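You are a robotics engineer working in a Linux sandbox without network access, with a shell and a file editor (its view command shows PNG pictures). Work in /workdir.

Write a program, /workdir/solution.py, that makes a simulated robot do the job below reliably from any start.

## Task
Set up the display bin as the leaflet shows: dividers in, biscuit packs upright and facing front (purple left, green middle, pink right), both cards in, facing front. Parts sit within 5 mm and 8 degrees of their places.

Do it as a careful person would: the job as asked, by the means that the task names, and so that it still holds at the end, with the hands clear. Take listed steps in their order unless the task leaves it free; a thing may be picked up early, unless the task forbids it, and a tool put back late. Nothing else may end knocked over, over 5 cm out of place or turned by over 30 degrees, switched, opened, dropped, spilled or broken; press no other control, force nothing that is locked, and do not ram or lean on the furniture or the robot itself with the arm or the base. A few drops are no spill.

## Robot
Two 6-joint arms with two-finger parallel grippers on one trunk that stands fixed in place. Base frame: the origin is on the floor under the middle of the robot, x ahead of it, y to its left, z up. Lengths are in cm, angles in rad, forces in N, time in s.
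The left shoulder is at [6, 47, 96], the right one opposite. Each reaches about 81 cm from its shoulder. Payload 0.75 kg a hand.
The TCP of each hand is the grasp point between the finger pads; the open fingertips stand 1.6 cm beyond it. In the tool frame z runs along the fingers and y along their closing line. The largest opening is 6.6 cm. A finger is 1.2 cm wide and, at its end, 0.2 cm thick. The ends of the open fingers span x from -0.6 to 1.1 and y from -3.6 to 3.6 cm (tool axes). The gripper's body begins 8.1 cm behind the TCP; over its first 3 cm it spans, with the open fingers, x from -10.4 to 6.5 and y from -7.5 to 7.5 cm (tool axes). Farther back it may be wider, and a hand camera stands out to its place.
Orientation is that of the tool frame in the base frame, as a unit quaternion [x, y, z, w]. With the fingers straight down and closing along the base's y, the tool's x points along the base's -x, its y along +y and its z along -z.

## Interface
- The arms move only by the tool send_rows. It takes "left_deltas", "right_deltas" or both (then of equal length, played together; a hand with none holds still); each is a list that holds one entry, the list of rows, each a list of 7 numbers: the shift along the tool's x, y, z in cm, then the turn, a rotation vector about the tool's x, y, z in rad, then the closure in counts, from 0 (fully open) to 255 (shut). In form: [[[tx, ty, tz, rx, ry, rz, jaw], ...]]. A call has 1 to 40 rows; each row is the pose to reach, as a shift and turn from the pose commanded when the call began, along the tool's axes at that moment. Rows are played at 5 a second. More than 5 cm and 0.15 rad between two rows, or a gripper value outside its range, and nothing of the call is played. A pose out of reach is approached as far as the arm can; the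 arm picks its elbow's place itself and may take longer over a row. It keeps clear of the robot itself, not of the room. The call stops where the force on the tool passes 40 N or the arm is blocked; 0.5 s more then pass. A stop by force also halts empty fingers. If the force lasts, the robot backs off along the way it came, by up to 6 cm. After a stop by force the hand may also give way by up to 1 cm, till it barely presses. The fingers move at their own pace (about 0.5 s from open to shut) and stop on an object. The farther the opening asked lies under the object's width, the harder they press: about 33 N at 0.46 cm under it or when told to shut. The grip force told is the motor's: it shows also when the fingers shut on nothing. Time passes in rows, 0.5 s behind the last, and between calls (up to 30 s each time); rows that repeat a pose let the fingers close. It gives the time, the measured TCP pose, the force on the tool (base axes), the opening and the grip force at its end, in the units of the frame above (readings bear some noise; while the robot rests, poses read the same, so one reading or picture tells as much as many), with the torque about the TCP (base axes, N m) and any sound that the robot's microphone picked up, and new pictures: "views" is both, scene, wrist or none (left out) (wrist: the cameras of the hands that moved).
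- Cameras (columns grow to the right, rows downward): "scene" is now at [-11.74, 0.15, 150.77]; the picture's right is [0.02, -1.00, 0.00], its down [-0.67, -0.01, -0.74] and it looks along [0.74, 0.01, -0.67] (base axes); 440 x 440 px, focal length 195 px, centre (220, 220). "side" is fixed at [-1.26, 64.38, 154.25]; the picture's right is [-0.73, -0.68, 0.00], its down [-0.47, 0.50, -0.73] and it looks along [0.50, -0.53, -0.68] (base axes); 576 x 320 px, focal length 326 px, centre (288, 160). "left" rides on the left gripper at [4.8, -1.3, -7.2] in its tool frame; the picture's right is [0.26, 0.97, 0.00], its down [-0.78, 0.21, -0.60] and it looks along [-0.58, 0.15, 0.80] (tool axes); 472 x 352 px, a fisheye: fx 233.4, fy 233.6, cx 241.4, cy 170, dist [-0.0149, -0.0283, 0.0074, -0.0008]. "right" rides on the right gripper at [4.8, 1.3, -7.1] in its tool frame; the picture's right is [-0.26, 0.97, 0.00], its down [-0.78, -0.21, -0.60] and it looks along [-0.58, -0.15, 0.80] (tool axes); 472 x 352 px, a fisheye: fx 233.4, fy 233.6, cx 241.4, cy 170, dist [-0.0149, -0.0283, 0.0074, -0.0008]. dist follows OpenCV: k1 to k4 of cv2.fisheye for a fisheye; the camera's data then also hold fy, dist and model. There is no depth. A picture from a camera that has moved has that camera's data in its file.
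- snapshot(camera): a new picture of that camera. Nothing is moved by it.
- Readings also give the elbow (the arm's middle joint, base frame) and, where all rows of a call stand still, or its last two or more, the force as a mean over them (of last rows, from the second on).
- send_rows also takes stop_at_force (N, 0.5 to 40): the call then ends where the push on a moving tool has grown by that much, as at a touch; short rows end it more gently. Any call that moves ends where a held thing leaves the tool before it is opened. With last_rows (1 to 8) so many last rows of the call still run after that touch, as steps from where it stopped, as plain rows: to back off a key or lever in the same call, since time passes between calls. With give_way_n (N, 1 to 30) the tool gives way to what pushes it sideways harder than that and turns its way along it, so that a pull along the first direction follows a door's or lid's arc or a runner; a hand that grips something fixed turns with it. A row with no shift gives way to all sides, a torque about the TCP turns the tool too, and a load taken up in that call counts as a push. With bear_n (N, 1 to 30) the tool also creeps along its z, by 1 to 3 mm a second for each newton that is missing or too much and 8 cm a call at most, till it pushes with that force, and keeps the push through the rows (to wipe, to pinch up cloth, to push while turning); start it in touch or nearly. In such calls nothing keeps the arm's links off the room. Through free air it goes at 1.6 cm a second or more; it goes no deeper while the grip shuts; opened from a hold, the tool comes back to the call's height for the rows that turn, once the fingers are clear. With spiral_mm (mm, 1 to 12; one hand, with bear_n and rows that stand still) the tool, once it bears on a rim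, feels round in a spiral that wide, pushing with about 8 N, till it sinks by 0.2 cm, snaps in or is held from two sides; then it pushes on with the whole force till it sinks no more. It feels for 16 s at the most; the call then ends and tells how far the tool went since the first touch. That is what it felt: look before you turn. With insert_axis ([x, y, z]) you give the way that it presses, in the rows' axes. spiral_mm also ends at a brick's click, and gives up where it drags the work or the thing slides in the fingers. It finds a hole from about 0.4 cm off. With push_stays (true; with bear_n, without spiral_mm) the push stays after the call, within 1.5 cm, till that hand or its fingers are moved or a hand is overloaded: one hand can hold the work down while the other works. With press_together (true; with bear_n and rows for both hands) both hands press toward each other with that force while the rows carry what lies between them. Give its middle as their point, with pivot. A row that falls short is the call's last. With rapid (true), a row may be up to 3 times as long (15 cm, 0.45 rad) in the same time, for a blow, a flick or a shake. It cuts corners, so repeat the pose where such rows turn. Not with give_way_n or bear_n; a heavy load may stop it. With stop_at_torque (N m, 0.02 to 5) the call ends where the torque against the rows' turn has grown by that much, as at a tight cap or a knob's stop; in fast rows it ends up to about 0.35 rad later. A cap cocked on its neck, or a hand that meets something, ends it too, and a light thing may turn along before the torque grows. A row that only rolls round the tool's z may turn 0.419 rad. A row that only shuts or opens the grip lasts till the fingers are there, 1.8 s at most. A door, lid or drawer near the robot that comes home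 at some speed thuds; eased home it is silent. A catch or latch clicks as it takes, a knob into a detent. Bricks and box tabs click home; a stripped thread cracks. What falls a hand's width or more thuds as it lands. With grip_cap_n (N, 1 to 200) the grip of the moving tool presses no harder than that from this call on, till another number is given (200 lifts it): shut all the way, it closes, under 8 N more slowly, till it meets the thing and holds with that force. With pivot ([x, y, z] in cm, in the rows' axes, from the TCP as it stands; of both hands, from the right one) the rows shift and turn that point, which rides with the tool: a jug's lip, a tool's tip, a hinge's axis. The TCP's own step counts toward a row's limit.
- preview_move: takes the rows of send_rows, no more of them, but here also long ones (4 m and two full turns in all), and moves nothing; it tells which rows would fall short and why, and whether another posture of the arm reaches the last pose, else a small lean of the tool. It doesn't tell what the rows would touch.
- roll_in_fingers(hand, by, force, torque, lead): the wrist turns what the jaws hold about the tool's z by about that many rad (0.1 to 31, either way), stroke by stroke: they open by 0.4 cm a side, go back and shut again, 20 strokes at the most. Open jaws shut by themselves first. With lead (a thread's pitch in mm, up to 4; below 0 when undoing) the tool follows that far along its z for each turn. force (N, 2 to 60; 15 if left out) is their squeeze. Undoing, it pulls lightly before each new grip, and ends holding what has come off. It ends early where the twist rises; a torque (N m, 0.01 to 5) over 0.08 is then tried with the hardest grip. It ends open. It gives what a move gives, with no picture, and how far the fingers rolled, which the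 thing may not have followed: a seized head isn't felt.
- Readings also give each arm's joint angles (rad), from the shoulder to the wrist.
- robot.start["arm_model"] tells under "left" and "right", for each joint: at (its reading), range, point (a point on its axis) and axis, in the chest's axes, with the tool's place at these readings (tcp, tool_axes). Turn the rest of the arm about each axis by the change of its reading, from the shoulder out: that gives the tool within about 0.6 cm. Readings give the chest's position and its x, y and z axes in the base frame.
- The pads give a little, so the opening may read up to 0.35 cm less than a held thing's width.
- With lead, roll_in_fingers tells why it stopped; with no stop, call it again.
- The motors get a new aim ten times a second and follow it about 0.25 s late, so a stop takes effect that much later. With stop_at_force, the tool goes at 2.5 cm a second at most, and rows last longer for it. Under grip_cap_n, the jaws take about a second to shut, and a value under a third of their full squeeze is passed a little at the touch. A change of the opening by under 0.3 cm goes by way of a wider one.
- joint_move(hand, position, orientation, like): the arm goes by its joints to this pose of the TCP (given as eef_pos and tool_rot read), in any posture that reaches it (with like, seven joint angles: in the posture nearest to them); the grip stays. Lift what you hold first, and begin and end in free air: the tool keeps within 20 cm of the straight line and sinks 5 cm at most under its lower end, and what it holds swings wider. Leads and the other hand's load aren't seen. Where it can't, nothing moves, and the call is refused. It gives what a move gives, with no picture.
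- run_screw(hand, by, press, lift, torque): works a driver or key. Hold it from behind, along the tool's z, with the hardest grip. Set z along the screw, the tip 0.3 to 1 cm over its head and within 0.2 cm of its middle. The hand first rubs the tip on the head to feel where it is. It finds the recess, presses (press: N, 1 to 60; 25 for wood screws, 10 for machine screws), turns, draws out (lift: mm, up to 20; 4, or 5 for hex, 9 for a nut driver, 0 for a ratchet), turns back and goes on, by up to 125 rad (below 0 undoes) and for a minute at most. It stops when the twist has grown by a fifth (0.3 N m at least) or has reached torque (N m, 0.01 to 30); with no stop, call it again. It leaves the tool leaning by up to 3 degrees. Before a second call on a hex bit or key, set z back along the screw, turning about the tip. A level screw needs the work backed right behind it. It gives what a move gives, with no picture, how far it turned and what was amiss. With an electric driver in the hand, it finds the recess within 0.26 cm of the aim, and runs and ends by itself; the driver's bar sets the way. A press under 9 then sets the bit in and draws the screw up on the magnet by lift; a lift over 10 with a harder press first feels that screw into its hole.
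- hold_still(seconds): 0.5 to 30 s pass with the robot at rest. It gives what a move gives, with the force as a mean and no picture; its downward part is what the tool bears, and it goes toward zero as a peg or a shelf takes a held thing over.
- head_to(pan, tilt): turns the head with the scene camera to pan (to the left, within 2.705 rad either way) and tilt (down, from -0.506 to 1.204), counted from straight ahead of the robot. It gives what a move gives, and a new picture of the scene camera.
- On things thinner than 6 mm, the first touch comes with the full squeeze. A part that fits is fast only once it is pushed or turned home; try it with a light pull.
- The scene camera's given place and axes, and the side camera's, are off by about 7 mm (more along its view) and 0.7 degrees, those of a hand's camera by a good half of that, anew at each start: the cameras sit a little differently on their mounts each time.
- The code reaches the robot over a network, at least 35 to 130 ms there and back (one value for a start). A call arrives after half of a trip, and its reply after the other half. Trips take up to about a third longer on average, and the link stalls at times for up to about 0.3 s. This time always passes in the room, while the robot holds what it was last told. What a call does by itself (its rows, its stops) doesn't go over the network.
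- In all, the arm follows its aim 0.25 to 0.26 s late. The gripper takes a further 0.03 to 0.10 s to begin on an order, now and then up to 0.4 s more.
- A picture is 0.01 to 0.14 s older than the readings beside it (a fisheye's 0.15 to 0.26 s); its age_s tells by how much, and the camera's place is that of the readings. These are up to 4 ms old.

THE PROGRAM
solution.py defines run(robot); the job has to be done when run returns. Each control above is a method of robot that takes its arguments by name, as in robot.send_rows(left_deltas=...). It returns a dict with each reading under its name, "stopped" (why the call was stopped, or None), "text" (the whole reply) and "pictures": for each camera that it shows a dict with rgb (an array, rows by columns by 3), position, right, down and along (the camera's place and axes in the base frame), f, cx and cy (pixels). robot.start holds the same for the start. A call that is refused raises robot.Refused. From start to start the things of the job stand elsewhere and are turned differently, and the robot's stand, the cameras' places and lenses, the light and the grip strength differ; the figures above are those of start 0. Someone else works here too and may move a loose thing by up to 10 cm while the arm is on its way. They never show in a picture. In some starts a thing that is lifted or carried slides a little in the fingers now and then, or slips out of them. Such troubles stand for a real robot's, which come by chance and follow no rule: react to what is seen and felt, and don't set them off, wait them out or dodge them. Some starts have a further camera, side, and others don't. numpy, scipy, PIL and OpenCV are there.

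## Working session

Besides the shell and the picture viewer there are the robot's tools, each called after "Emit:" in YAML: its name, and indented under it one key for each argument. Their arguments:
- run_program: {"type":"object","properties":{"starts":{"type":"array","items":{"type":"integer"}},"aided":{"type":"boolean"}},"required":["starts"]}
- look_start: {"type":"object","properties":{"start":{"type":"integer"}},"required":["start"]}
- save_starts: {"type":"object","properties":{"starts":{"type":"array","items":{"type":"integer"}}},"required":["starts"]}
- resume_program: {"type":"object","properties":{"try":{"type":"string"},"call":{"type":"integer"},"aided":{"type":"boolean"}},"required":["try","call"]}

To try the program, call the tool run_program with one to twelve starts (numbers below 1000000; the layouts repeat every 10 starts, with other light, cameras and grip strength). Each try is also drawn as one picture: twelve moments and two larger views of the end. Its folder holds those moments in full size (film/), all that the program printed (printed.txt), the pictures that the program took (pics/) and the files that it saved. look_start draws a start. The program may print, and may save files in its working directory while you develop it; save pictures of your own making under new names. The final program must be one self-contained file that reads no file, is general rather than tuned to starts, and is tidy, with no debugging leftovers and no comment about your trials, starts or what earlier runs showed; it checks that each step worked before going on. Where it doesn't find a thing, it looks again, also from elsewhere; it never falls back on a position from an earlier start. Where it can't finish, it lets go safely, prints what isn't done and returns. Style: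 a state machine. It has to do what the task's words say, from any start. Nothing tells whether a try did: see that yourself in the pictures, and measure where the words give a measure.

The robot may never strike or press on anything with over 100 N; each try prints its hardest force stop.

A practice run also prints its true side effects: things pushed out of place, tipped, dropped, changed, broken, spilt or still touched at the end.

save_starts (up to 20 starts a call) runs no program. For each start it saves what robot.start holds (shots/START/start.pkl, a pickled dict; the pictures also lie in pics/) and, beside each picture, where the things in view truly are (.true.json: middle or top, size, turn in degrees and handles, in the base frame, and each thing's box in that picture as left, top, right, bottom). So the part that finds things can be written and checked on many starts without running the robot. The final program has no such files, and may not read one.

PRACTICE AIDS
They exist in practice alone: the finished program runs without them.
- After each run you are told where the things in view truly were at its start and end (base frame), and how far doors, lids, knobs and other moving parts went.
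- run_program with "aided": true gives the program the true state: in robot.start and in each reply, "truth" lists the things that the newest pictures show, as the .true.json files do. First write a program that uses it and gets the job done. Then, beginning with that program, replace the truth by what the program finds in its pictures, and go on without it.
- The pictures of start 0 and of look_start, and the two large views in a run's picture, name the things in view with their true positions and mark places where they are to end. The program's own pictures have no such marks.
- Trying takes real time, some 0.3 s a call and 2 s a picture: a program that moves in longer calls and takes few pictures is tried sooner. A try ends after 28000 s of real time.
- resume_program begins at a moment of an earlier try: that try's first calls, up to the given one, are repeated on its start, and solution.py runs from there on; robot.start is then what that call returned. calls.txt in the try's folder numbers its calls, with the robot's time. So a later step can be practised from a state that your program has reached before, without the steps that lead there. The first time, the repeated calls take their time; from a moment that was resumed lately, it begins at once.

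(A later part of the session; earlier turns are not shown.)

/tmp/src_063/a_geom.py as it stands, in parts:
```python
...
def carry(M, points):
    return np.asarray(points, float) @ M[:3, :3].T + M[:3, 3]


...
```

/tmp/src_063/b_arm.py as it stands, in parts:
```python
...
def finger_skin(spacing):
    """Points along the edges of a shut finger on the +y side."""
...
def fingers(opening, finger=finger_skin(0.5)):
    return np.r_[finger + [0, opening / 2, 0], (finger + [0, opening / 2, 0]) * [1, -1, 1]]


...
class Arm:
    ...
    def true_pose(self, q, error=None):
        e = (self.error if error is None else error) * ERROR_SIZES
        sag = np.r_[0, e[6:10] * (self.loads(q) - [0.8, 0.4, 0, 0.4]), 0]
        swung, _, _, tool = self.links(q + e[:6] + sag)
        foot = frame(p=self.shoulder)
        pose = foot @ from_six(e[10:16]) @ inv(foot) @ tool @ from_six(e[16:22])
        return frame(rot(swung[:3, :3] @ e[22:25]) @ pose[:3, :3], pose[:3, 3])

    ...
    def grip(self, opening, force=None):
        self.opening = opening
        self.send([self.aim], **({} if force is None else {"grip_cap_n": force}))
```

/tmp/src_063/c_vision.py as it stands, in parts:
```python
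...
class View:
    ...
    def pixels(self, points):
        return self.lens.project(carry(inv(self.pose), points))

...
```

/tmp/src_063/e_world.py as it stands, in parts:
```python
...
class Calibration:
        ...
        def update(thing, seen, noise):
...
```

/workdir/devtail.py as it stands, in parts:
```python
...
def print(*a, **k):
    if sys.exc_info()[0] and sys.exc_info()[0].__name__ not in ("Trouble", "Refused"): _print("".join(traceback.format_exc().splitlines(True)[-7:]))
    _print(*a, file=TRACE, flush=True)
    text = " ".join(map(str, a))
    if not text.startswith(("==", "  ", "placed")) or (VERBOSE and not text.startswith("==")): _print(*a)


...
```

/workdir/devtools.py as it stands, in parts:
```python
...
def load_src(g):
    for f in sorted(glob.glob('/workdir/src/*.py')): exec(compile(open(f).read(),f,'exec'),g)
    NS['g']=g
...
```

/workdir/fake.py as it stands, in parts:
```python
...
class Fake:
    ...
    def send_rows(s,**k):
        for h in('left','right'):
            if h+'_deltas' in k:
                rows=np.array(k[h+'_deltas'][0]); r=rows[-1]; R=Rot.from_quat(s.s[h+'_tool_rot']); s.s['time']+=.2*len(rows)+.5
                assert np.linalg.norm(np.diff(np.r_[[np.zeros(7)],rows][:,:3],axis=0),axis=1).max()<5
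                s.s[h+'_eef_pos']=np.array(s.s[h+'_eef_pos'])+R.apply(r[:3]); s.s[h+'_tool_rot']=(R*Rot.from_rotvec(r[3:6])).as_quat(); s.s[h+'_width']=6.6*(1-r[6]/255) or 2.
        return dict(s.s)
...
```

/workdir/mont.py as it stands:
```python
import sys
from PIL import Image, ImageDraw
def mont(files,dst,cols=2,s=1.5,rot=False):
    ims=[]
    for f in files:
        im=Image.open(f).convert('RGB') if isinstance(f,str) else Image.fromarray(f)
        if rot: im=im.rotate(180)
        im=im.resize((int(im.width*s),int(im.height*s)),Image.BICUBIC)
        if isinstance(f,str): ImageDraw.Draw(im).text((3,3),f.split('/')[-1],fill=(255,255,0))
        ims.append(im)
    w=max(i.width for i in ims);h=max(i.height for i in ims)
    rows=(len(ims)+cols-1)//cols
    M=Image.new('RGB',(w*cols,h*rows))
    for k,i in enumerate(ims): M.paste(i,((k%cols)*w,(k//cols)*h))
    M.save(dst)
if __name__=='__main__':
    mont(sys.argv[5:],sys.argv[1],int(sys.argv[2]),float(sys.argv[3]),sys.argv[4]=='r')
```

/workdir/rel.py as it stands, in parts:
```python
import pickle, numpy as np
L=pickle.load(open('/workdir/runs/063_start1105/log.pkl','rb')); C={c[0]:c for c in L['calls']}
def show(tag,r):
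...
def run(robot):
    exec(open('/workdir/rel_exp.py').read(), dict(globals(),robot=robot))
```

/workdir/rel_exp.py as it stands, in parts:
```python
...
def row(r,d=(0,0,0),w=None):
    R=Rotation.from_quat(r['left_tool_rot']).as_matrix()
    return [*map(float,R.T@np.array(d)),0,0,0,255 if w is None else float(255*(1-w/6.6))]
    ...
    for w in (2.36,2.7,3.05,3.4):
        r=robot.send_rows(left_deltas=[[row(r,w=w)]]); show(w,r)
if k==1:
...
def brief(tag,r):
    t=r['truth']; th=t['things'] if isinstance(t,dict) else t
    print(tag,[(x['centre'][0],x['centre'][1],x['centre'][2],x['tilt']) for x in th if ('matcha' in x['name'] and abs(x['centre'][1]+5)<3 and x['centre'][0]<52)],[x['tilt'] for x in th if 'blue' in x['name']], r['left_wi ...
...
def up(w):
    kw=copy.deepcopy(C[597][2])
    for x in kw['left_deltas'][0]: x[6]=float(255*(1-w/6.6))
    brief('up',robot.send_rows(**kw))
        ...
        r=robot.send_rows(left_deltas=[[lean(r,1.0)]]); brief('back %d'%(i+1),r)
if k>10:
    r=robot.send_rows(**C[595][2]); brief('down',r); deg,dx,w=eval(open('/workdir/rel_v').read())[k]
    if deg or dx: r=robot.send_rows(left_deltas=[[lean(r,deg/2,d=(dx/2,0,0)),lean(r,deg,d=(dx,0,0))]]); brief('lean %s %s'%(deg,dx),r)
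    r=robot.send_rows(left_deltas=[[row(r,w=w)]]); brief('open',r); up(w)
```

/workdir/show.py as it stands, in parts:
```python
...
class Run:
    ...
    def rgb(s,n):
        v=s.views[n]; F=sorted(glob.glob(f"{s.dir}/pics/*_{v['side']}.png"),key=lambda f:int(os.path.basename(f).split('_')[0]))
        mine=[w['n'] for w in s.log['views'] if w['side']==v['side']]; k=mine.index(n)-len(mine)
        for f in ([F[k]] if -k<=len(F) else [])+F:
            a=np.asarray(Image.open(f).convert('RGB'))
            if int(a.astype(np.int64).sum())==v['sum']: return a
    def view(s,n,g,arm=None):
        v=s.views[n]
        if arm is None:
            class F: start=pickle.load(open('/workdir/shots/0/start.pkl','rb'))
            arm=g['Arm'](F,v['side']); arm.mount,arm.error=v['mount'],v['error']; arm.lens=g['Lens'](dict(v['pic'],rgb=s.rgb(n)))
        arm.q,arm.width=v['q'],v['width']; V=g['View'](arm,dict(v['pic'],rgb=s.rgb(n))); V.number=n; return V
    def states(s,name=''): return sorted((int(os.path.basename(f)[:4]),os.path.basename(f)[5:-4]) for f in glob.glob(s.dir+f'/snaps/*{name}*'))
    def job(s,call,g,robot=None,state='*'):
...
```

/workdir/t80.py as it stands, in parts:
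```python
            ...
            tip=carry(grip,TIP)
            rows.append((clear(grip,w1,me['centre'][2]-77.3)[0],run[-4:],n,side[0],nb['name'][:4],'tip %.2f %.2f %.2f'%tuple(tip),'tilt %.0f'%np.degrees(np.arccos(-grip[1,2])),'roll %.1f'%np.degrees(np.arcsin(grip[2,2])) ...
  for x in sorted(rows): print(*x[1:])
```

```bash
cd /workdir && python - <<'EOF'
s=open('t80.py').read()
a=s.index("            rows.append(")
s=s[:a]+'''            sg=1 if side=='left' else -1
            lift=me['centre'][2]-77.3; lat=sg*(nb['centre'][1]-me['centre'][1]); gap=nb['centre'][0]-me['centre'][0]
            rows.append((tip[1]+lift,run[-4:],n,side[0],nb['name'][:4],'H %.2f'%(tip[1]+lift),'tip %.2f %.2f'%(-sg*tip[0],tip[1]),'tilt %.0f'%np.degrees(np.arccos(-grip[1,2])),'lat %+.1f'%lat,'gap %.1f'%gap,'me t%d'%me['tilt'],'nb %d>%d'%(nb['tilt'],nb2['tilt']),'***' if nb['tilt']-nb2['tilt']>2 else ''))
  rows.sort()
  for i,x in enumerate(rows):
      if i<22 or x[-1]: print(i,*x[1:])
  print(len(rows), np.percentile([x[0] for x in rows],[10,50,90]), np.percentile([float(x[6].split()[2]) for x in rows],[0,10,50,90,100]))
'''
open('t82.py','w').write(s)
EOF
time python t82.py $(cd runs; ls -d 063_*); grep -n "class Place" -A45 src/*.py | cut -d- -f3- | head -70; sed -n 288,345p src/g_work.py
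```

```text
0 1104 709 r matc H 0.71 tip 0.50 0.61 tilt 33 lat -0.3 gap 3.1 me t89 nb 90>89 
1 1102 513 r blue H 0.76 tip 0.40 0.76 tilt 33 lat -0.3 gap 3.2 me t90 nb 91>91 
2 1104 647 l matc H 0.82 tip 0.37 0.72 tilt 32 lat -0.3 gap 3.2 me t89 nb 90>90 
3 1102 713 l matc H 0.83 tip 0.46 0.63 tilt 33 lat -0.5 gap 3.1 me t89 nb 90>90 
4 1100 368 l blue H 0.85 tip 0.28 0.65 tilt 33 lat +0.0 gap 3.2 me t89 nb 88>88 
5 1107 528 r blue H 0.89 tip 0.44 0.79 tilt 33 lat -0.1 gap 3.2 me t90 nb 90>90 
6 1101 464 r blue H 0.89 tip 0.51 0.79 tilt 33 lat +0.1 gap 3.2 me t89 nb 90>90 
7 1109 630 l matc H 0.89 tip 0.41 0.69 tilt 34 lat +0.1 gap 3.2 me t90 nb 90>90 
8 1103 311 l blue H 0.90 tip 0.21 0.60 tilt 33 lat +0.1 gap 3.1 me t90 nb 90>88 
9 1103 359 r blue H 0.90 tip 0.20 0.80 tilt 33 lat -0.1 gap 3.2 me t90 nb 90>90 
10 1106 440 r blue H 0.90 tip 0.34 0.90 tilt 33 lat -0.2 gap 3.2 me t90 nb 90>90 
11 1103 609 l matc H 0.92 tip 0.39 0.82 tilt 33 lat -0.3 gap 3.1 me t89 nb 91>91 
12 1108 404 r blue H 0.93 tip 0.29 0.83 tilt 32 lat +0.1 gap 3.2 me t89 nb 89>89 
13 1104 607 l matc H 0.93 tip 0.35 0.63 tilt 33 lat -0.2 gap 3.1 me t90 nb 89>89 
14 1101 610 l matc H 0.94 tip 0.48 0.74 tilt 32 lat -0.3 gap 3.2 me t90 nb 90>90 
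15 1108 284 l blue H 0.95 tip 0.26 0.65 tilt 33 lat +0.1 gap 3.2 me t90 nb 90>90 
16 1109 584 l matc H 0.96 tip 0.33 0.76 tilt 34 lat +0.1 gap 3.2 me t90 nb 91>91 
17 1101 395 r blue H 0.96 tip 0.33 0.76 tilt 33 lat -0.0 gap 3.1 me t90 nb 91>91 
18 1106 703 r matc H 0.96 tip 0.37 0.86 tilt 33 lat +0.1 gap 3.1 me t90 nb 90>90 
19 1104 572 r matc H 0.97 tip 0.50 0.97 tilt 33 lat -0.1 gap 3.2 me t89 nb 89>89 
20 1109 434 r blue H 0.98 tip 0.22 0.88 tilt 33 lat -0.1 gap 3.2 me t89 nb 90>90 
21 1100 748 r matc H 0.98 tip 0.61 0.68 tilt 33 lat -0.1 gap 3.2 me t90 nb 91>91 
30 1105 596 l matc H 1.04 tip 0.39 0.64 tilt 32 lat +0.4 gap 3.2 me t89 nb 91>70 ***
40 1105 483 l blue H 1.08 tip 0.20 0.88 tilt 33 lat -0.3 gap 3.2 me t89 nb 91>87 ***
47 1105 630 l matc H 1.13 tip 0.32 0.83 tilt 33 lat +0.1 gap 3.2 me t90 nb 89>75 ***
80 [0.9  1.08 1.4 ] [0.6  0.65 0.9  1.11 1.39]
src/d_shapes.py:214:class Place:
    """A place in the bin: what goes there, its pose in the bin's frame, and the gates on the way down.

    A gate is a height over the seat at which the part is lined up before it enters something narrow.
    """

    def __init__(self, kind, name, x, y, foot, rims, degrees=0):
        self.kind, self.name, self.gates = kind, name, [rim + 0.6 - foot for rim in rims]
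        self.approach, self.ledge = max(self.gates[0] + 1.5, 9 - foot), RIDGE if kind in FLAVOURS else rims[-1]
        self.seat = flat(x, y, foot + BOXES[kind][1][1], degrees) @ UPRIGHT

    def admits(self, grip):
        """Whether a hand that holds the part with this grip stays clear of the bin."""
        tips, body = carry(self.seat @ grip, fingers(2 * BOXES[self.kind][1][2])), carry(self.seat @ grip, HAND_SKIN)
        beside = (np.abs(tips[:, 1] - self.seat[1, 3]) > SLOT - 0.2) & (self.kind in FLAVOURS)
        lowest = np.where(beside, WALL - 0.45, self.ledge - 0.3)
        return abs(grip[2, 1]) > 0.9 and body[:, 2].min() > WALL - 0.4 and (tips[:, 2] > lowest).all()


# In the leaflet's order; each column is filled from the back.
PLACES = [Place("divider", "left divider", 0, SLOT, SEAT, (WALL, RIDGE), -90),
          Place("divider", "right divider", 0, -SLOT, SEAT, (WALL, RIDGE), -90),
          *(Place(flavour, f"{flavour} pack {row + 1}", (row - 2) * PITCH, (1 - column) * 2 * SLOT, SEAT, (WALL,))
            for column, flavour in enumerate(FLAVOURS) for row in range(4, -1, -1)),
          Place("ticket", "price ticket", -9.83, 0, 0.6, (3.4,)),
          Place("header", "header card", 10.1, 0, 5.0, (7.3,))]


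# ---------------------------------------------------------------- finding things on the table

TABLE_LOW, TABLE_HIGH = np.array([14.0, -66.0]), np.array([92.0, 66.0])
# How far from level a part may lie that has come to rest on something else.
ASKEW = spread(2.0, 15)


def paper(kind, side, x, y):
    """How white the face or the back of a part is, from 0 to 1."""
    white = np.zeros(np.shape(x), np.float32)
    for left, right, bottom, top, value in PATCHES.get(("pack" if kind in FLAVOURS else kind, side), ()):
        white[(x > left) & (x < right) & (y > bottom) & (y < top)] = value
    for cx, cy, radius in BISCUITS if kind in FLAVOURS and side > 0 else ():
        white[np.hypot(x - cx, y - cy) < radius] = 0.15
    return white


def likeness(view, kind, pose, screens=Solids()):

    def hand_over(self, giver, grip, meeting):
        """Brings the held part round the bin to the meeting, where the other hand takes it with the given grip."""
        room, thing, taker = self.room, giver.held, giver.partner
        aside = shift(y=np.clip(thing.pose[1, 3], -22, 22)) @ meeting @ inv(thing.grasp)
        if thing.pose[0, 3] > meeting[0, 3] + 5 and giver.reserve(aside) > 1:
            room.go(giver, aside)
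        room.go(giver, meeting @ inv(thing.grasp))
        self.inspect(giver)
        if not hands_apart(thing.kind, inv(thing.grasp), grip):
            raise Trouble(f"the {thing.kind} part has slid in the fingers")
        goal, faced = thing.pose @ grip, thing.by_edges
        taker.opening = 2 * thing.half[2] + PLAY
        room.go(taker, goal @ shift(z=-6))
        taker.line(goal, 1.0)
        taker.settle(goal, 0.35, tries=2)
        self.close(taker, 2 * thing.half[2], PACK_SQUEEZE if thing.kind in FLAVOURS else PLATE_SQUEEZE)
        self.hold(taker, thing)
        giver.held = None
        giver.grip(min(giver.width + PLAY, WIDEST))
        giver.line(giver.pose @ shift(z=-5))
        if faced:
            self.measure_grasp(taker, [room.look(giver)], spread(0.5, 5))

    # ------------------------------------------------------------ packs

    def pick_pack(self, arm, pack, grip):
        room, planned = self.room, pack.lying
        arm.opening = WIDEST
        room.go(arm, raised(planned @ grip, 6))
        if pack not in room.observe(room.look(arm)):
            if pack not in room.look_down_at(arm, pack):
                room.forget(pack)
                raise Trouble("a pack is not where it was")
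            room.go(arm, raised(planned @ grip, 6))
        goal, above = pack.lying @ grip, pack.lying @ shift(z=2.4) @ grip
        cm, degrees = apart(planned, pack.lying)
        if cm > 1.5 or degrees > 25 or leeway(arm, goal, WIDEST, room.clutter([pack]) + room.top) < -0.6:
            raise Trouble("a pack has moved")
        room.calibration.release(pack)
        arm.line(above)
        arm.settle(above, 0.15)
        self.lower(arm, goal)
        self.close(arm, 2 * PACK[1], PACK_SQUEEZE)
        room.forget(pack)
        # Fingers that come askew turn the pack square to themselves.
        pivot, askew = shift(*carry(grip, TIP)[:2]), np.degrees(np.arctan(grip[0, 1] / grip[1, 1]))
        pack.pose = pack.lying @ pivot @ turn("z", -askew) @ inv(pivot) @ pack.flip
        self.hold(arm, pack)
        arm.line(raised(goal, 6))
        self.check_hold(arm)

    def free_spot(self, arm, picker, keep_clear):
        """A pose on the table for the pack that an arm holds, at which the picker can take it for a hand-over."""
        room, pack = self.room, arm.held
        clutter, options = room.clutter(), []
        flip = turn("x", 0 if pack.grasp[2, 2] < 0 else 180)
        grip = flip @ inv(pack.grasp)
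real	0m2.621s
user	0m2.401s
sys	0m0.226s
```

```bash
cd /workdir && cat show.py | head -70; grep -n "class View" -A40 src/c_vision.py | grep -n "def " 
```

```text
"""show.py RUN out cols scale n1 n2 ... (call numbers of snapshots, ranges a-b allowed) [raw] [crop=x0,y0,x1,y1]"""
from devtools import *
from PIL import Image
from mont import mont
class Run:
    def __init__(s,name):
        s.dir=sorted(glob.glob(f'/workdir/runs/{name}*'))[0]; s.log=pickle.load(open(s.dir+'/log.pkl','rb')); s.files=None
        s.views={v['n']:v for v in s.log['views']}; s.calls={c[0]:c for c in s.log['calls']}
    def rgb(s,n):
        v=s.views[n]; F=sorted(glob.glob(f"{s.dir}/pics/*_{v['side']}.png"),key=lambda f:int(os.path.basename(f).split('_')[0]))
        mine=[w['n'] for w in s.log['views'] if w['side']==v['side']]; k=mine.index(n)-len(mine)
        for f in ([F[k]] if -k<=len(F) else [])+F:
            a=np.asarray(Image.open(f).convert('RGB'))
            if int(a.astype(np.int64).sum())==v['sum']: return a
    def view(s,n,g,arm=None):
        v=s.views[n]
        if arm is None:
            class F: start=pickle.load(open('/workdir/shots/0/start.pkl','rb'))
            arm=g['Arm'](F,v['side']); arm.mount,arm.error=v['mount'],v['error']; arm.lens=g['Lens'](dict(v['pic'],rgb=s.rgb(n)))
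        arm.q,arm.width=v['q'],v['width']; V=g['View'](arm,dict(v['pic'],rgb=s.rgb(n))); V.number=n; return V
    def states(s,name=''): return sorted((int(os.path.basename(f)[:4]),os.path.basename(f)[5:-4]) for f in glob.glob(s.dir+f'/snaps/*{name}*'))
    def job(s,call,g,robot=None,state='*'):
        f=sorted(glob.glob(f'{s.dir}/snaps/{call:04d}_{state}.pkl'))[-1] if call>=0 else sorted(glob.glob(f'{s.dir}/snaps/*.pkl'))[-1]
        class U(pickle.Unpickler):
            def persistent_load(u,p): return robot if p=='robot' else None if p=='none' else g['PLACES'][p] if isinstance(p,int) else g[p]
        job=U(open(f,'rb')).load()[1]
        vars(job.room).setdefault("bin_in_doubt", False); vars(job.room).setdefault("strays", []); vars(job.room).setdefault("brink", None); vars(job.room).setdefault("shunned", []); vars(job).setdefault("failed_passes", 0)
        for t in [*job.room.parts, job.room.bin, job.room.rack, job.room.leaflet, job.room.left.held, job.room.right.held]:
            if t and not hasattr(t, "way_round_known"): t.way_round_known, t.rest = True, g['Thing'](t.kind, None).rest
        job.room.left.partner, job.room.right.partner = job.room.right, job.room.left; vars(job.work).setdefault("trim", 0.0); vars(job).setdefault("way", g['Solids']())
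        if "pack" in vars(job): job.part = vars(job).pop("pack")
        return job
    def painted(s,n,sc,raw=False,crop=None):
        im=cv2.resize((255*(s.rgb(n)/255.)**.8).astype(np.uint8),None,fx=sc,fy=sc,interpolation=cv2.INTER_CUBIC); best={}
        for f in s.log['fits']:
            if f['n']==n and f['uv'] is not None:
                key=(f['kind'],) if f['kind'] in('bin','group') else (f['kind'],*np.round(f['pose'][:3,3]/3))
                if key not in best or f['hits']>=best[key]['hits']: best[key]=f
        if not raw:
            for f in best.values():
                for a in f['uv'].astype(float): cv2.circle(im,tuple(((a+.5)*sc*16-8).astype(int)),13,(0,255,255) if f['score']>.7 else (255,0,0),-1,cv2.LINE_AA,4)
        im=np.ascontiguousarray(im[::-1,::-1])
        if crop: im=np.ascontiguousarray(im[int(crop[1]*sc):int(crop[3]*sc),int(crop[0]*sc):int(crop[2]*sc)])
        cv2.putText(im,'%d%s '%(n,s.views[n]['side'][0])+' '.join('%s%.2f/%d'%(f['kind'][:2],f['score'],f['count']) for f in best.values()),(3,14),0,.45,(255,255,0),1,cv2.LINE_AA)
        return im
if __name__=='__main__':
    r=Run(sys.argv[1]); N=[]; crop=None
    for a in sys.argv[5:]:
        if a.startswith('crop='): crop=[int(x) for x in a[5:].split(',')]
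        elif a!='raw': lo,hi=(a.split('-')*2)[:2]; N+=[n for n in r.views if int(lo)<=n<=int(hi)]
    print(N); mont([r.painted(n,float(sys.argv[4]),'raw' in sys.argv,crop) for n in N],f'/workdir/v/{sys.argv[2]}.png',int(sys.argv[3]),1)
4:104-    def __init__(self, arm, picture):
10:110-    def refresh(self):
16:116-    def eye(self):
19:119-    def map(self, kind):
24:124-    def pixels(self, points):
27:127-    def blank(self, points):
33:133-    def shade(self, solids):
40:140-    def match(self, edges, reach, free):
```

```bash
cd /workdir && cat > t83.py <<'EOF'
from show import *
g={}; load_src(g); globals().update({k:v for k,v in g.items() if k[0]!='_'})
ims=[]
for a in sys.argv[1:]:
    run,n=a.split(':'); n=int(n); r=Run('063_start'+run); c=min(c for c,s in r.states() if c>n); job=r.job(c,g); room=job.room
    side=r.calls[n][2] and ('left' if 'left_deltas' in r.calls[n][2] else 'right'); arm=getattr(room,side)
    vs=[v for v in r.log['views'] if v['n']<n and v['side']!=side]
    for v in vs[-2:]:
        w=arm.partner; w.error=v['error']; V=r.view(v['n'],g,w); q=[x for x in r.log['notes'] if x[0]<v['n'] and x[1]==side][-1][6]
        pose=arm.true_pose(q); sc=5
        uv=V.pixels(carry(pose,fingers(2.04,finger_skin(0.3)))); uv=uv[0] if isinstance(uv,tuple) else uv
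        c0=V.pixels(carry(pose,np.array([[0,0,0.6]]))); c0=(c0[0] if isinstance(c0,tuple) else c0)[0]
        im=cv2.resize((255*(r.rgb(v['n'])/255.)**.6).astype(np.uint8),None,fx=sc,fy=sc,interpolation=cv2.INTER_CUBIC)
        for p in uv: cv2.circle(im,tuple(((p+.5)*sc*16-8).astype(int)),22,(255,0,0),-1,cv2.LINE_AA,4)
        x,y=(c0*sc).astype(int); im=np.ascontiguousarray(np.pad(im,((200,200),(200,200),(0,0)))[y:y+400,x:x+400][::-1,::-1])
        cv2.putText(im,a,(3,14),0,.5,(255,255,0),1,cv2.LINE_AA); ims.append(im)
mont(ims,'/workdir/v/tips.png',4,1)
EOF
python t83.py 1105:596 1105:630 1104:607 1103:311
```

```text
(no output)
```

View /workdir/v/tips.png

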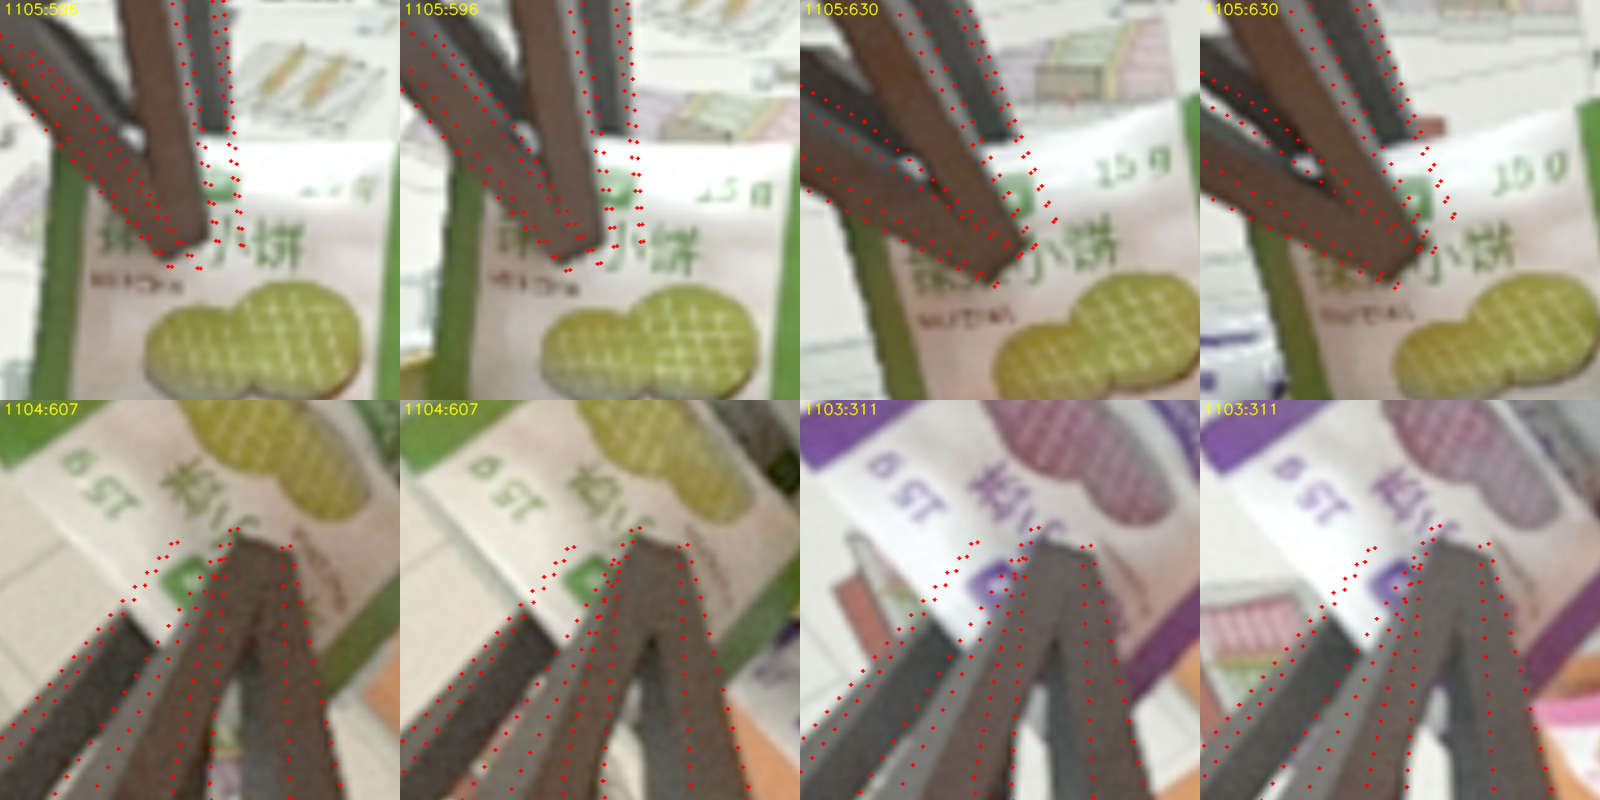

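```bash
cd /workdir && python - <<'EOF'
s=open('rel_exp.py').read(); s=s[:s.index('if k>10:')]
s+='''
if k>10:
    r=robot.send_rows(**C[595][2]); ws=eval(open('/workdir/rel_v').read())[k]
    r=robot.send_rows(left_deltas=[[row(r,w=w) for w in ws]]); brief('ramp %s'%(ws,),r); up(ws[-1])
'''
open('rel_exp.py','w').write(s)
open('rel_v','w').write("{13:(1.9,2.0,2.1,2.2,2.3,2.4),14:(1.7,2.05,2.4),15:(1.9,2.0,2.1,2.2,2.3,2.4,2.5),16:(1.9,2.0,2.1,2.2,2.3,2.4)}")
EOF
cat rel_n
```

```text
13
```

Emit:
resume_program:
  try: "063_start1105"
  call: 594
  aided: true

```text
start 1105: the program ran to its end; ended at 1124 s after 3 calls; force stops 0; side effects: none; picture: runs/078_start1105/film.png
truly, at the start (base frame, cm): bin divider middle [65.7, -36.3, 77.6], turned -98.0 degrees; bin divider middle [68.7, -36.7, 77.6], turned -98.0 degrees; price ticket middle [62.6, -35.9, 77.0], turned -98.0 degrees; header card middle [71.7, -37.1, 78.2], turned -98.0 degrees; blueberry biscuit pack middle [66.0, -53.1, 75.0], turned 118.0 degrees; blueberry biscuit pack middle [35.5, 9.8, 75.0], turned -62.0 degrees; blueberry biscuit pack middle [63.5, 28.0, 75.0], turned -92.0 degrees; blueberry biscuit pack middle [32.7, -31.2, 75.0], turned -129.0 degrees; blueberry biscuit pack middle [45.7, 15.6, 75.0], turned -75.0 degrees; matcha biscuit pack middle [51.7, -36.8, 75.0], turned -76.0 degrees; matcha biscuit pack middle [55.5, 21.0, 75.0], turned -94.0 degrees; matcha biscuit pack middle [53.3, -53.9, 75.0], turned -56.0 degrees; matcha biscuit pack middle [52.4, 34.7, 75.0], turned -81.0 degrees; matcha biscuit pack middle [64.6, 41.6, 75.0], turned -96.0 degrees; strawberry biscuit pack middle [43.3, 28.7, 75.0], turned -92.0 degrees; strawberry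 biscuit pack middle [45.6, -25.3, 75.0], turned -90.0 degrees
truly, at the end (base frame, cm): bin divider middle [47.6, -0.9, 77.5], turned -179.0 degrees; bin divider middle [47.8, -9.7, 77.5], turned -179.0 degrees; price ticket middle [57.9, -35.7, 77.0], turned -100.0 degrees; header card middle [67.3, -37.3, 78.2], turned -100.0 degrees; blueberry biscuit pack middle [41.0, 3.4, 77.3], turned -89.0 degrees; blueberry biscuit pack middle [44.3, 3.1, 77.3], turned -89.0 degrees; blueberry biscuit pack middle [50.7, 3.4, 77.3], turned -89.0 degrees; blueberry biscuit pack middle [53.8, 3.4, 77.3], turned -89.0 degrees; blueberry biscuit pack middle [47.4, 3.4, 77.3], turned -89.0 degrees; matcha biscuit pack middle [41.1, -38.7, 75.0], turned -91.0 degrees; matcha biscuit pack middle [54.0, -5.2, 77.3], turned -89.0 degrees; matcha biscuit pack middle [47.6, -5.5, 77.3], turned -89.0 degrees; matcha biscuit pack middle [50.9, -5.0, 77.3], turned -89.0 degrees; matcha biscuit pack middle [64.6, 41.6, 75.0], turned -96.0 degrees; strawberry biscuit pack middle [43.3, 28.7, 75.0], turned -92.0 degrees; strawberry biscuit pack middle [45.6, -25.3, 75.0], turned -90.0 degrees
variant 13
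ramp (1.9, 2.0, 2.1, 2.2, 2.3, 2.4) [(47.6, -5.5, 77.3, 91), (50.9, -5.0, 77.3, 87)] [90, 88, 88, 90, 90] 2.41 [48.03, -4.47, 80.94] t1121.2
up [(47.6, -5.5, 77.3, 91), (50.9, -5.0, 77.3, 87)] [90, 88, 88, 90, 90] 2.41 [47.98, -4.5, 86.93] t1123.4
```

Emit:
resume_program:
  try: "063_start1105"
  call: 594
  aided: true

```text
start 1105: the program ran to its end; ended at 1122 s after 3 calls; force stops 0; side effects: none; picture: runs/079_start1105/film.png
truly, at the start (base frame, cm): bin divider middle [65.7, -36.3, 77.6], turned -98.0 degrees; bin divider middle [68.7, -36.7, 77.6], turned -98.0 degrees; price ticket middle [62.6, -35.9, 77.0], turned -98.0 degrees; header card middle [71.7, -37.1, 78.2], turned -98.0 degrees; blueberry biscuit pack middle [66.0, -53.1, 75.0], turned 118.0 degrees; blueberry biscuit pack middle [35.5, 9.8, 75.0], turned -62.0 degrees; blueberry biscuit pack middle [63.5, 28.0, 75.0], turned -92.0 degrees; blueberry biscuit pack middle [32.7, -31.2, 75.0], turned -129.0 degrees; blueberry biscuit pack middle [45.7, 15.6, 75.0], turned -75.0 degrees; matcha biscuit pack middle [51.7, -36.8, 75.0], turned -76.0 degrees; matcha biscuit pack middle [55.5, 21.0, 75.0], turned -94.0 degrees; matcha biscuit pack middle [53.3, -53.9, 75.0], turned -56.0 degrees; matcha biscuit pack middle [52.4, 34.7, 75.0], turned -81.0 degrees; matcha biscuit pack middle [64.6, 41.6, 75.0], turned -96.0 degrees; strawberry biscuit pack middle [43.3, 28.7, 75.0], turned -92.0 degrees; strawberry biscuit pack middle [45.6, -25.3, 75.0], turned -90.0 degrees
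truly, at the end (base frame, cm): bin divider middle [47.6, -0.9, 77.5], turned -179.0 degrees; bin divider middle [47.8, -9.7, 77.5], turned -179.0 degrees; price ticket middle [57.9, -35.7, 77.0], turned -100.0 degrees; header card middle [67.3, -37.3, 78.2], turned -100.0 degrees; blueberry biscuit pack middle [41.0, 3.4, 77.3], turned -89.0 degrees; blueberry biscuit pack middle [44.3, 3.1, 77.3], turned -89.0 degrees; blueberry biscuit pack middle [50.7, 3.4, 77.3], turned -89.0 degrees; blueberry biscuit pack middle [53.8, 3.4, 77.3], turned -89.0 degrees; blueberry biscuit pack middle [47.4, 3.4, 77.3], turned -89.0 degrees; matcha biscuit pack middle [41.1, -38.7, 75.0], turned -91.0 degrees; matcha biscuit pack middle [54.0, -5.2, 77.3], turned -89.0 degrees; matcha biscuit pack middle [47.7, -5.4, 77.3], turned -89.0 degrees; matcha biscuit pack middle [51.0, -5.0, 77.3], turned -89.0 degrees; matcha biscuit pack middle [64.6, 41.6, 75.0], turned -96.0 degrees; strawberry biscuit pack middle [43.3, 28.7, 75.0], turned -92.0 degrees; strawberry biscuit pack middle [45.6, -25.3, 75.0], turned -90.0 degrees
variant 14
ramp (1.7, 2.05, 2.4) [(47.7, -5.4, 77.3, 86), (51.0, -5.0, 77.3, 83)] [90, 88, 88, 90, 90] 2.37 [48.14, -4.39, 80.98] t1119.8
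up [(47.7, -5.4, 77.3, 85), (51.0, -5.0, 77.3, 83)] [90, 88, 88, 90, 90] 2.37 [47.99, -4.37, 86.94] t1122.1
```

```bash
cd /workdir && for k in "price ticket" "header card" "divider" "pack"; do echo "$k: $(grep -h "^.*placed .*$k" runs/0[3-7]*/printed.txt | grep -o '[01]\.[0-9][0-9]/[0-9]*' | sort -n | awk '{a[NR]=$1} END{printf "n=%d low: ",NR; for(i=1;i<=12&&i<=NR;i++) printf "%s ",a[i]; print "median",a[int(NR/2)]}')"; done; cat src/h_job.py | sed -n 1,215p
```

```text
price ticket: n=3 low: 0.97/66 0.97/66 1.00/66 median 0.97/66
header card: n=3 low: 0.73/89 0.74/85 0.77/81 median 0.73/89
divider: n=4 low: 0.85/76 0.92/71 0.93/73 0.96/49 median 0.92/71
pack: n=16 low: 0.79/38 0.80/35 0.81/40 0.84/34 0.87/33 0.88/33 0.90/38 0.91/32 0.92/33 0.92/33 0.92/40 0.93/33 median 0.91/32
# ---------------------------------------------------------------- the job

# How many rounds, and how many troubles, one task may take before it is left undone.
MOST_ROUNDS, MOST_TROUBLES = 40, 8
# With so many tasks left undone, no more parts are set in.
MOST_UNDONE = 3


def lane(pose, low, high, margin):
    """An upright box around the given corners of a thing's frame."""
    return Solids.box([low[0] - margin, low[1] - margin, -200], [high[0] + margin, high[1] + margin, 200]).at(pose)


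class Job:
    """The state machine. Each state is a method that returns the name of the next state."""

    def __init__(self, robot):
        self.room = Room(robot)
        self.work = Work(self.room)
        self.state, self.undone = "choose", []
        self.rounds, self.troubles = Counter(), Counter()
        # The table is cramped while the bin is in the way of picking up a fallen plate.
        self.calibrated = self.cramped = False
        # How many parts the last search did not find, and how many hand-overs of the held part have failed.
        self.written_off = self.failed_passes = 0
        # Where the bin and the rack stood before they were drawn nearer, and where the bin is to be filled.
        self.bin_home = self.rack_home = self.site = None
        # How often the bin has been drawn, and how far from its site it may stand.
        self.pulls, self.slack = 0, 0.8
        # The lying part that is in work, the arm that is to pick it for the bin, and the strip that is being cleared.
        self.part, self.picker, self.way = None, None, Solids()

    def step(self):
        """Runs one state. Whatever goes wrong in it leads to recovery."""
        try:
            self.state = getattr(self, self.state)()
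        except Exception as trouble:
            print(f"{self.task}, {self.state}: {trouble}")
            self.troubles[self.task] += 1
            self.state = "choose" if self.state == "recover" else "recover"

    @property
    def place(self):
        """The next place to be filled."""
        empty = (place for place in PLACES if place not in self.room.placed)
        return next((place for place in empty if place.name not in self.undone), None)

    @property
    def task(self):
        tasks = ["finding the bin and the rack"] * (not (self.room.bin and self.room.rack))
        tasks += [place.name for place in PLACES if place not in self.room.placed]
        tasks += ["putting the bin back"] * (self.bin_home is not None)
        tasks += ["putting the rack back"] * (self.rack_home is not None)
        return next((task for task in tasks if task not in self.undone), "parking")

    @property
    def bin_goal(self):
        """The pose that the bin should have now."""
        room, pose = self.room, self.room.bin.pose
        goal = flat(NEAREST_X, pose[1, 3], room.table, heading(pose)) if self.cramped else self.site
        busy = self.bin_loaded or (room.holder and room.holder.held.kind in PLATES)
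        return pose if busy or apart(pose, goal)[0] < self.slack else goal

    @property
    def bin_loaded(self):
        return any(place.kind in FLAVOURS for place in self.room.placed)

    def lanes(self):
        """Where no pack is to be left lying."""
        room = self.room
        solids = lane(self.bin_goal, [-20, -13.3], [30, 13.3], 3.5)
        if room.stock or self.rack_home is not None:
            solids = solids + lane(shift(y=room.rack.pose[1, 3]), [50, -9], [90, 9], 3)
        return solids

    def blocked(self, solids):
        """Whether a pack lies in the way; it is then the part to work on, and is not to be laid down there again."""
        packs = [pack for pack in self.room.packs if solids.clearance(carry(pack.pose, pack.skin)) < 0]
        self.part, self.picker = min(packs, key=lambda pack: pack.pose[0, 3], default=None), None
        self.way = self.way + solids if packs else Solids()
        return bool(packs)

    def reach(self, arm, place, grip, site=None):
        """By how many cm the arm reaches a place, and the way down to it, with this grip on the part."""
        pose = (self.bin_goal if site is None else site) @ place.seat @ grip
        return min(arm.reserve(raised(pose, cm)) for cm in (0, place.approach))

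    def ease(self, site):
        """By how many cm the arms reach the hardest place with the bin at a site."""
        room = self.room
        farthest = [(place, [room.nearer(room.rack.pose)] if place.kind in PLATES else room.arms)
                    for place in PLACES if place.seat[0, 3] > 1.5 * PITCH]
        return min(max(self.reach(arm, place, grip, site) for arm in arms for grip in setting_grips(place.kind, arm))
                   for place, arms in farthest)

    def best_site(self):
        """The pose near the bin's home in which it is easiest to fill."""
        ways = [turn("z", degrees)[:3, 0] for degrees in sorted(range(-40, 41, 5), key=abs)]
        sites = [shift(*-DRAWN * way) @ self.bin_home @ turn("z", degrees) for degrees in (0, -2, 2) for way in ways]
        return max([self.bin_home] + sites, key=lambda site: min(self.ease(site), 2.2))

    def least_reach(self, place):
        """The reach to ask for at a place: less than usual where no grip of either arm has that much."""
        most = max(self.reach(arm, place, grip) for arm in self.room.arms for grip in setting_grips(place.kind, arm))
        return min(0.5, most - 0.3)

    def choices(self, arm, place):
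        """The grips with which an arm can set a part into its place."""
        least = self.least_reach(place)
        return [grip for grip in setting_grips(place.kind, arm) if self.reach(arm, place, grip) > least]

    def ready(self, arm):
        """Whether an arm holds the next part in a way that lets it set it in."""
        place, grip = self.place, inv(arm.held.grasp)
        return (place is not None and arm.held.kind == place.kind and place.admits(grip)
                and self.reach(arm, place, grip) > self.least_reach(place) - 1.2)

    def plate_choices(self, arm, index):
        """The grips on a plate in the rack that also serve at its place in the bin, or all where none does."""
        kind = STOCK[index]
        places = [place for place in PLACES if place.kind == kind]
        place = self.place if kind == self.place.kind else places[STOCK[:index].count(kind)]
        return self.choices(arm, place) or setting_grips(kind, arm)

    def rack_cost(self, arm):
        """Gives, for a pose of the rack, by how much its plates are out of reach."""
        tools = [[shift(TIPPING) @ groove(index, lean=TIPPED) @ grip for grip in self.plate_choices(arm, index)]
                 for index in self.room.stock]
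        return lambda pose: 1.0 - min(1.0, *(max(arm.reserve(pose @ tool) for tool in some) for some in tools))

    def lying_cost(self, arm, part, clutter):
        """Gives, for a pose of a lying part, how far it is from one in which it can be picked up.

        A card has to stick out over the table's edge with one end, slanting toward the robot, to be pinched.
        """
        room, rim, length = self.room, part.skin, part.half[0]
        grips = passing_grips(arm)[:1] + SQUARE_GRIPS[-6:] if part.kind in FLAVOURS else EDGE_GRIPS

        def cost(pose):
            overlap = -clutter.clearance(carry(raised(pose, 1 - part.rest), rim))
            if part.kind in CARDS:
                inward, askew = (inv(room.brink) @ pose)[1, 3], pose[:3, 0] @ [0.87, 0.5 * arm.sign, 0]
                return (abs(inward - 0.33 * length) + 0.8 * length * askew ** 2 + 20 * max(0, 1.1 - inward)
                        + 0.5 * max(0, abs(pose[0, 3] - 45.5) - 1.5) + 3 * max(0, overlap + 0.1))
            far, spare = np.linalg.norm(pose[:2, 3] - arm.shoulder[:2]), handiest(arm, pose, grips, clutter)[0]
            outward = max(0, far - 74.5, abs(pose[1, 3] - room.bin.pose[1, 3]) - 49) + 0.15 * max(0, far - 70)
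            return 2 * max(0, overlap) + 2 * outward + 0.1 * far * (part.kind in PLATES) - spare
        return cost

    # ------------------------------------------------------------ states

    def choose(self):
        """Decides on the next step from what is known now."""
        room, place, task = self.room, self.place, self.task
        self.rounds[task] += 1
        if self.rounds[task] > MOST_ROUNDS or self.troubles[task] > MOST_TROUBLES:
            return "give_up"
        if not room.bin or not room.rack:
            return "finish" if self.undone else "survey" if self.calibrated else "calibrate"
        if room.bin_in_doubt:
            return "find_bin"
        if room.holder:
            return "insert" if self.ready(room.holder) else "hand_over"
        if len(room.missing) > self.written_off:
            return "search"
        if place is None:
            return {"putting the bin back": "return_bin", "putting the rack back": "return_rack"}.get(task, "finish")
        if apart(room.bin.pose, self.bin_goal)[0] > 0.01:
            return "shift_pack" if self.blocked(lane(self.bin_goal, [-10.7, -13.3], [10.8, 13.3], 1.2)) else "pull_bin"
        self.part = next((plate for plate in room.strays if plate.kind == place.kind), None)
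        return "take_pack" if place.kind in FLAVOURS else "take_stray" if self.part else "take_plate"

    def calibrate(self):
        """Finds how each camera sits on its hand."""
        room = self.room
        for arm in room.arms:
            room.park(arm)
        for arm in room.arms:
            views = []
            room.travel(arm, posture(arm, SURVEY[self.troubles[self.task] % len(SURVEY)]))
            for opening in (1.2, 3.0, 4.8, WIDEST):
                arm.grip(opening)
                views.append(room.look(arm))
            if not calibrate_mount(arm, views):
                raise Trouble(f"the {arm.side} camera does not show the fingers")
        self.calibrated = True
        return "survey"

    def survey(self):
        """Looks over the whole table and closely at the bin, which also calibrates the arms."""
        room, views = self.room, []
        close_looks = ((-3, 3, (-0.7, 0.2, 1)), (0, 6, (0.1, 0.8, 1)), (0, 0, (-0.4, 0.4, 1)))
        for arm in room.arms:
            for view in room.tour(arm):
                room.observe(view)
                views.append(view)
            for x, y, side in close_looks if room.bin else ():
                for view in room.views_of(arm, carry(room.bin.pose, [x, y * arm.sign, 2]), [side], 22):
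                    room.observe(view)
            room.park(arm)
        for view in views:
            view.refresh()
        if not room.bin:
            raise Trouble("the bin is not to be seen")
        room.sight_leaflet(views)
        if not room.sight_rack([view for view in views if spot_rack(view, room.table)][:3], 5):
            raise Trouble("the rack is not to be seen")
        self.bin_home = room.bin.pose
        self.site = self.best_site()
        return "choose"

    def search(self):
        """Looks for missing parts around the last lead, at the rack, and then over the whole table."""
        room, tried = self.room, []
```

```bash
cd /workdir && sed -n 215,250p src/h_job.py; grep -n "def recover" -A48 src/h_job.py; grep -n "def missing" -B1 -A12 src/f_room.py; grep -n "def find_stray" -A32 src/f_room.py; cat > t84.py <<'EOF'
from show import *
out={'ticket':[],'header':[]}
for d in sorted(glob.glob('runs/0[4-6]*/log.pkl')):
    try: r=Run(d.split('/')[1]); st=r.states()
    except Exception: continue
    for (c,s),(c2,s2) in zip(st,st[1:]):
        if s!='insert' or s2!='choose': continue
        F=[f for f in r.log['fits'] if c<f['n']<=c2 and f['kind'] in out]
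        if not F: continue
        n=max(f['n'] for f in F); F=[f for f in F if f['n']==n]; f=F[0] if F[0]['score']>=0.5 else max(F,key=lambda f:f['hits'])
        out[f['kind']].append((round(f['score'],2),f['count'],d.split('/')[1]))
for k,v in out.items(): print(k,len(v),sorted(v)[:7])
EOF
timeout 100 python t84.py
```

```text
        def views():
            first = room.left if room.lead is None else room.nearer(room.lead)
            if room.lead is not None:
                x, y = room.lead[:2, 3]
                for aside in (0, 10, -10) if x < 36 else ():
                    yield from room.views_of(first, [20, y + aside, room.table], [(0.8, 0.1, 1)], 20)
                yield from room.views_of(first, [x, y, room.table], ((-0.6, 0.4, 1), (-0.6, -0.3, 1)), 28)
            if set(room.missing) & set(PLATES):
                rack = room.rack.pose
                yield from room.views_of(room.nearer(rack), rack[:3, 3], ((-1, 0, 1), (-0.5, 0.6, 1)), 30)
            for arm in (first, first.partner):
                yield from room.tour(arm)
                room.park(arm)

        for view in views():
            room.observe(view)
            for kind in set(room.missing) & set(PLATES):
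                for guess in room.spot_strays(view, kind):
                    if kind in room.missing and all(apart(guess, other)[0] > 5 for other in tried):
                        tried.append(guess)
                        room.find_stray(kind, guess)
            if len(room.missing) <= self.written_off:
                break
        self.written_off = len(room.missing)
        return "choose"

    def search_again(self):
        """Starts over in the search for the part that is needed now, having moved any pack that may hide it."""
        self.written_off = 0
        self.troubles[self.task] += 2
        propped = (pack for pack in self.room.packs if pack.pose[2, 3] > self.room.table + 1.4)
        self.part, self.picker = next(propped, None), None
        print(f"{self.task}: no such part is to be seen")
        return "shift_pack" if self.part else "choose"

448:    def recover(self):
449-        if self.part:
450-            self.part.setbacks += 1
451-        for arm in sorted(self.room.arms, key=lambda arm: arm.held is not None):
452-            self.work.get_clear(arm)
453-        return "choose"
454-
455-    def give_up(self):
456-        """Leaves the present task undone."""
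457-        task = self.task
458-        self.undone.append(task)
459-        while len(self.undone) >= MOST_UNDONE and self.place:
460-            self.undone.append(self.place.name)
461-        return None if task == "parking" else "choose"
462-
463-    def finish(self):
464-        for arm in self.room.arms:
465-            self.room.park(arm)
466-        return None
467-
468-
469-def run(robot):
470-    job = Job(robot)
471-    while job.state:
472-        job.step()
473-    print("Not done: " + ", ".join(job.undone) if job.undone else "The display bin is set up.")
66-    @property
67:    def missing(self):
68-        """The kinds of the parts that are not accounted for."""
69-        known = Counter(thing.kind for thing in [*self.parts, self.left.held, self.right.held] if thing)
70-        return list((Counter(place.kind for place in PLACES) - known).elements())
71-
72-    def level(self, pose):
73-        return flat(*pose[:2, 3], self.table, heading(pose))
74-
75-    def nearer(self, pose):
76-        return self.left if pose[1, 3] > 0 else self.right
77-
78-    def clutter(self, without=()):
79-        """The robot's platform and everything that stands on the table."""
419:    def find_stray(self, kind, guess):
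420-        """Looks closely for a fallen plate, and adds it to what is known if it shows."""
421-        arm, views = self.nearer(guess), []
422-        for view in self.views_of(arm, guess[:3, 3], ((-0.6, 0.55, 1), (-0.3, -0.6, 1), (-1, 0, 0.8)), 27):
423-            self.observe(view)
424-            self.blank_lookalikes(view, kind)
425-            views.append(view)
426-            fit = self.fit_stray(kind, views, guess) if len(views) > 1 else None
427-            if fit: print("  stray %.2f/%d" % (fit.score, fit.count), fit.pose[:3, 3], "%.0f" % heading(fit.pose), fit.pose[2, :3])
428-            if fit and fit.score > 0.62 and fit.hits > 50:
429-                break
430-        else:
431-            return
432-        plate = Thing(kind, fit.pose)
433-        if carry(plate.pose, plate.skin)[:, 2].max() < self.table + 1.3:
434-            start = raised(self.level(fit.pose), plate.rest)
435-            plate.pose = Fit(plate_shape(kind), views, start, spread([1, 1, 0.01], [0.05, 0.05, 5]), (6, 4, 3)).pose
436-        plate.way_round_known = kind not in CARDS
437-        for view in views:
438-            self.read_card(plate, view)
439-        self.strays.append(plate)
440-
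441-    def read_card(self, card, view):
442-        """Finds from its print which way round a card is, if that is not known; its back is plain."""
443-        if card.way_round_known:
444-            return
445-        ways = [card.pose @ way for way in WAYS_ROUND]
446-        alike = [likeness(view, card.kind, way, self.screens(view.arm, [card])) for way in ways]
447-        print("  alike", np.round(alike, 2))
448-        if max(alike) > 0.4:
449-            card.pose, card.way_round_known = ways[np.argmax(alike)], True
450-        elif carry(inv(card.pose), view.eye)[2] > 0:
451-            card.pose = ways[-1]
ticket 61 [(0.87, 66, '049_start59'), (0.89, 66, '063_start1100'), (0.94, 66, '057_start1000'), (0.95, 66, '048_start45'), (0.95, 66, '048_start55'), (0.95, 66, '049_start63'), (0.95, 66, '051_start56')]
header 60 [(0.43, 89, '063_start1101'), (0.66, 82, '052_start84'), (0.66, 89, '051_start74'), (0.67, 89, '052_start86'), (0.68, 88, '051_start68'), (0.68, 89, '052_start77'), (0.68, 89, '063_start1106')]
```

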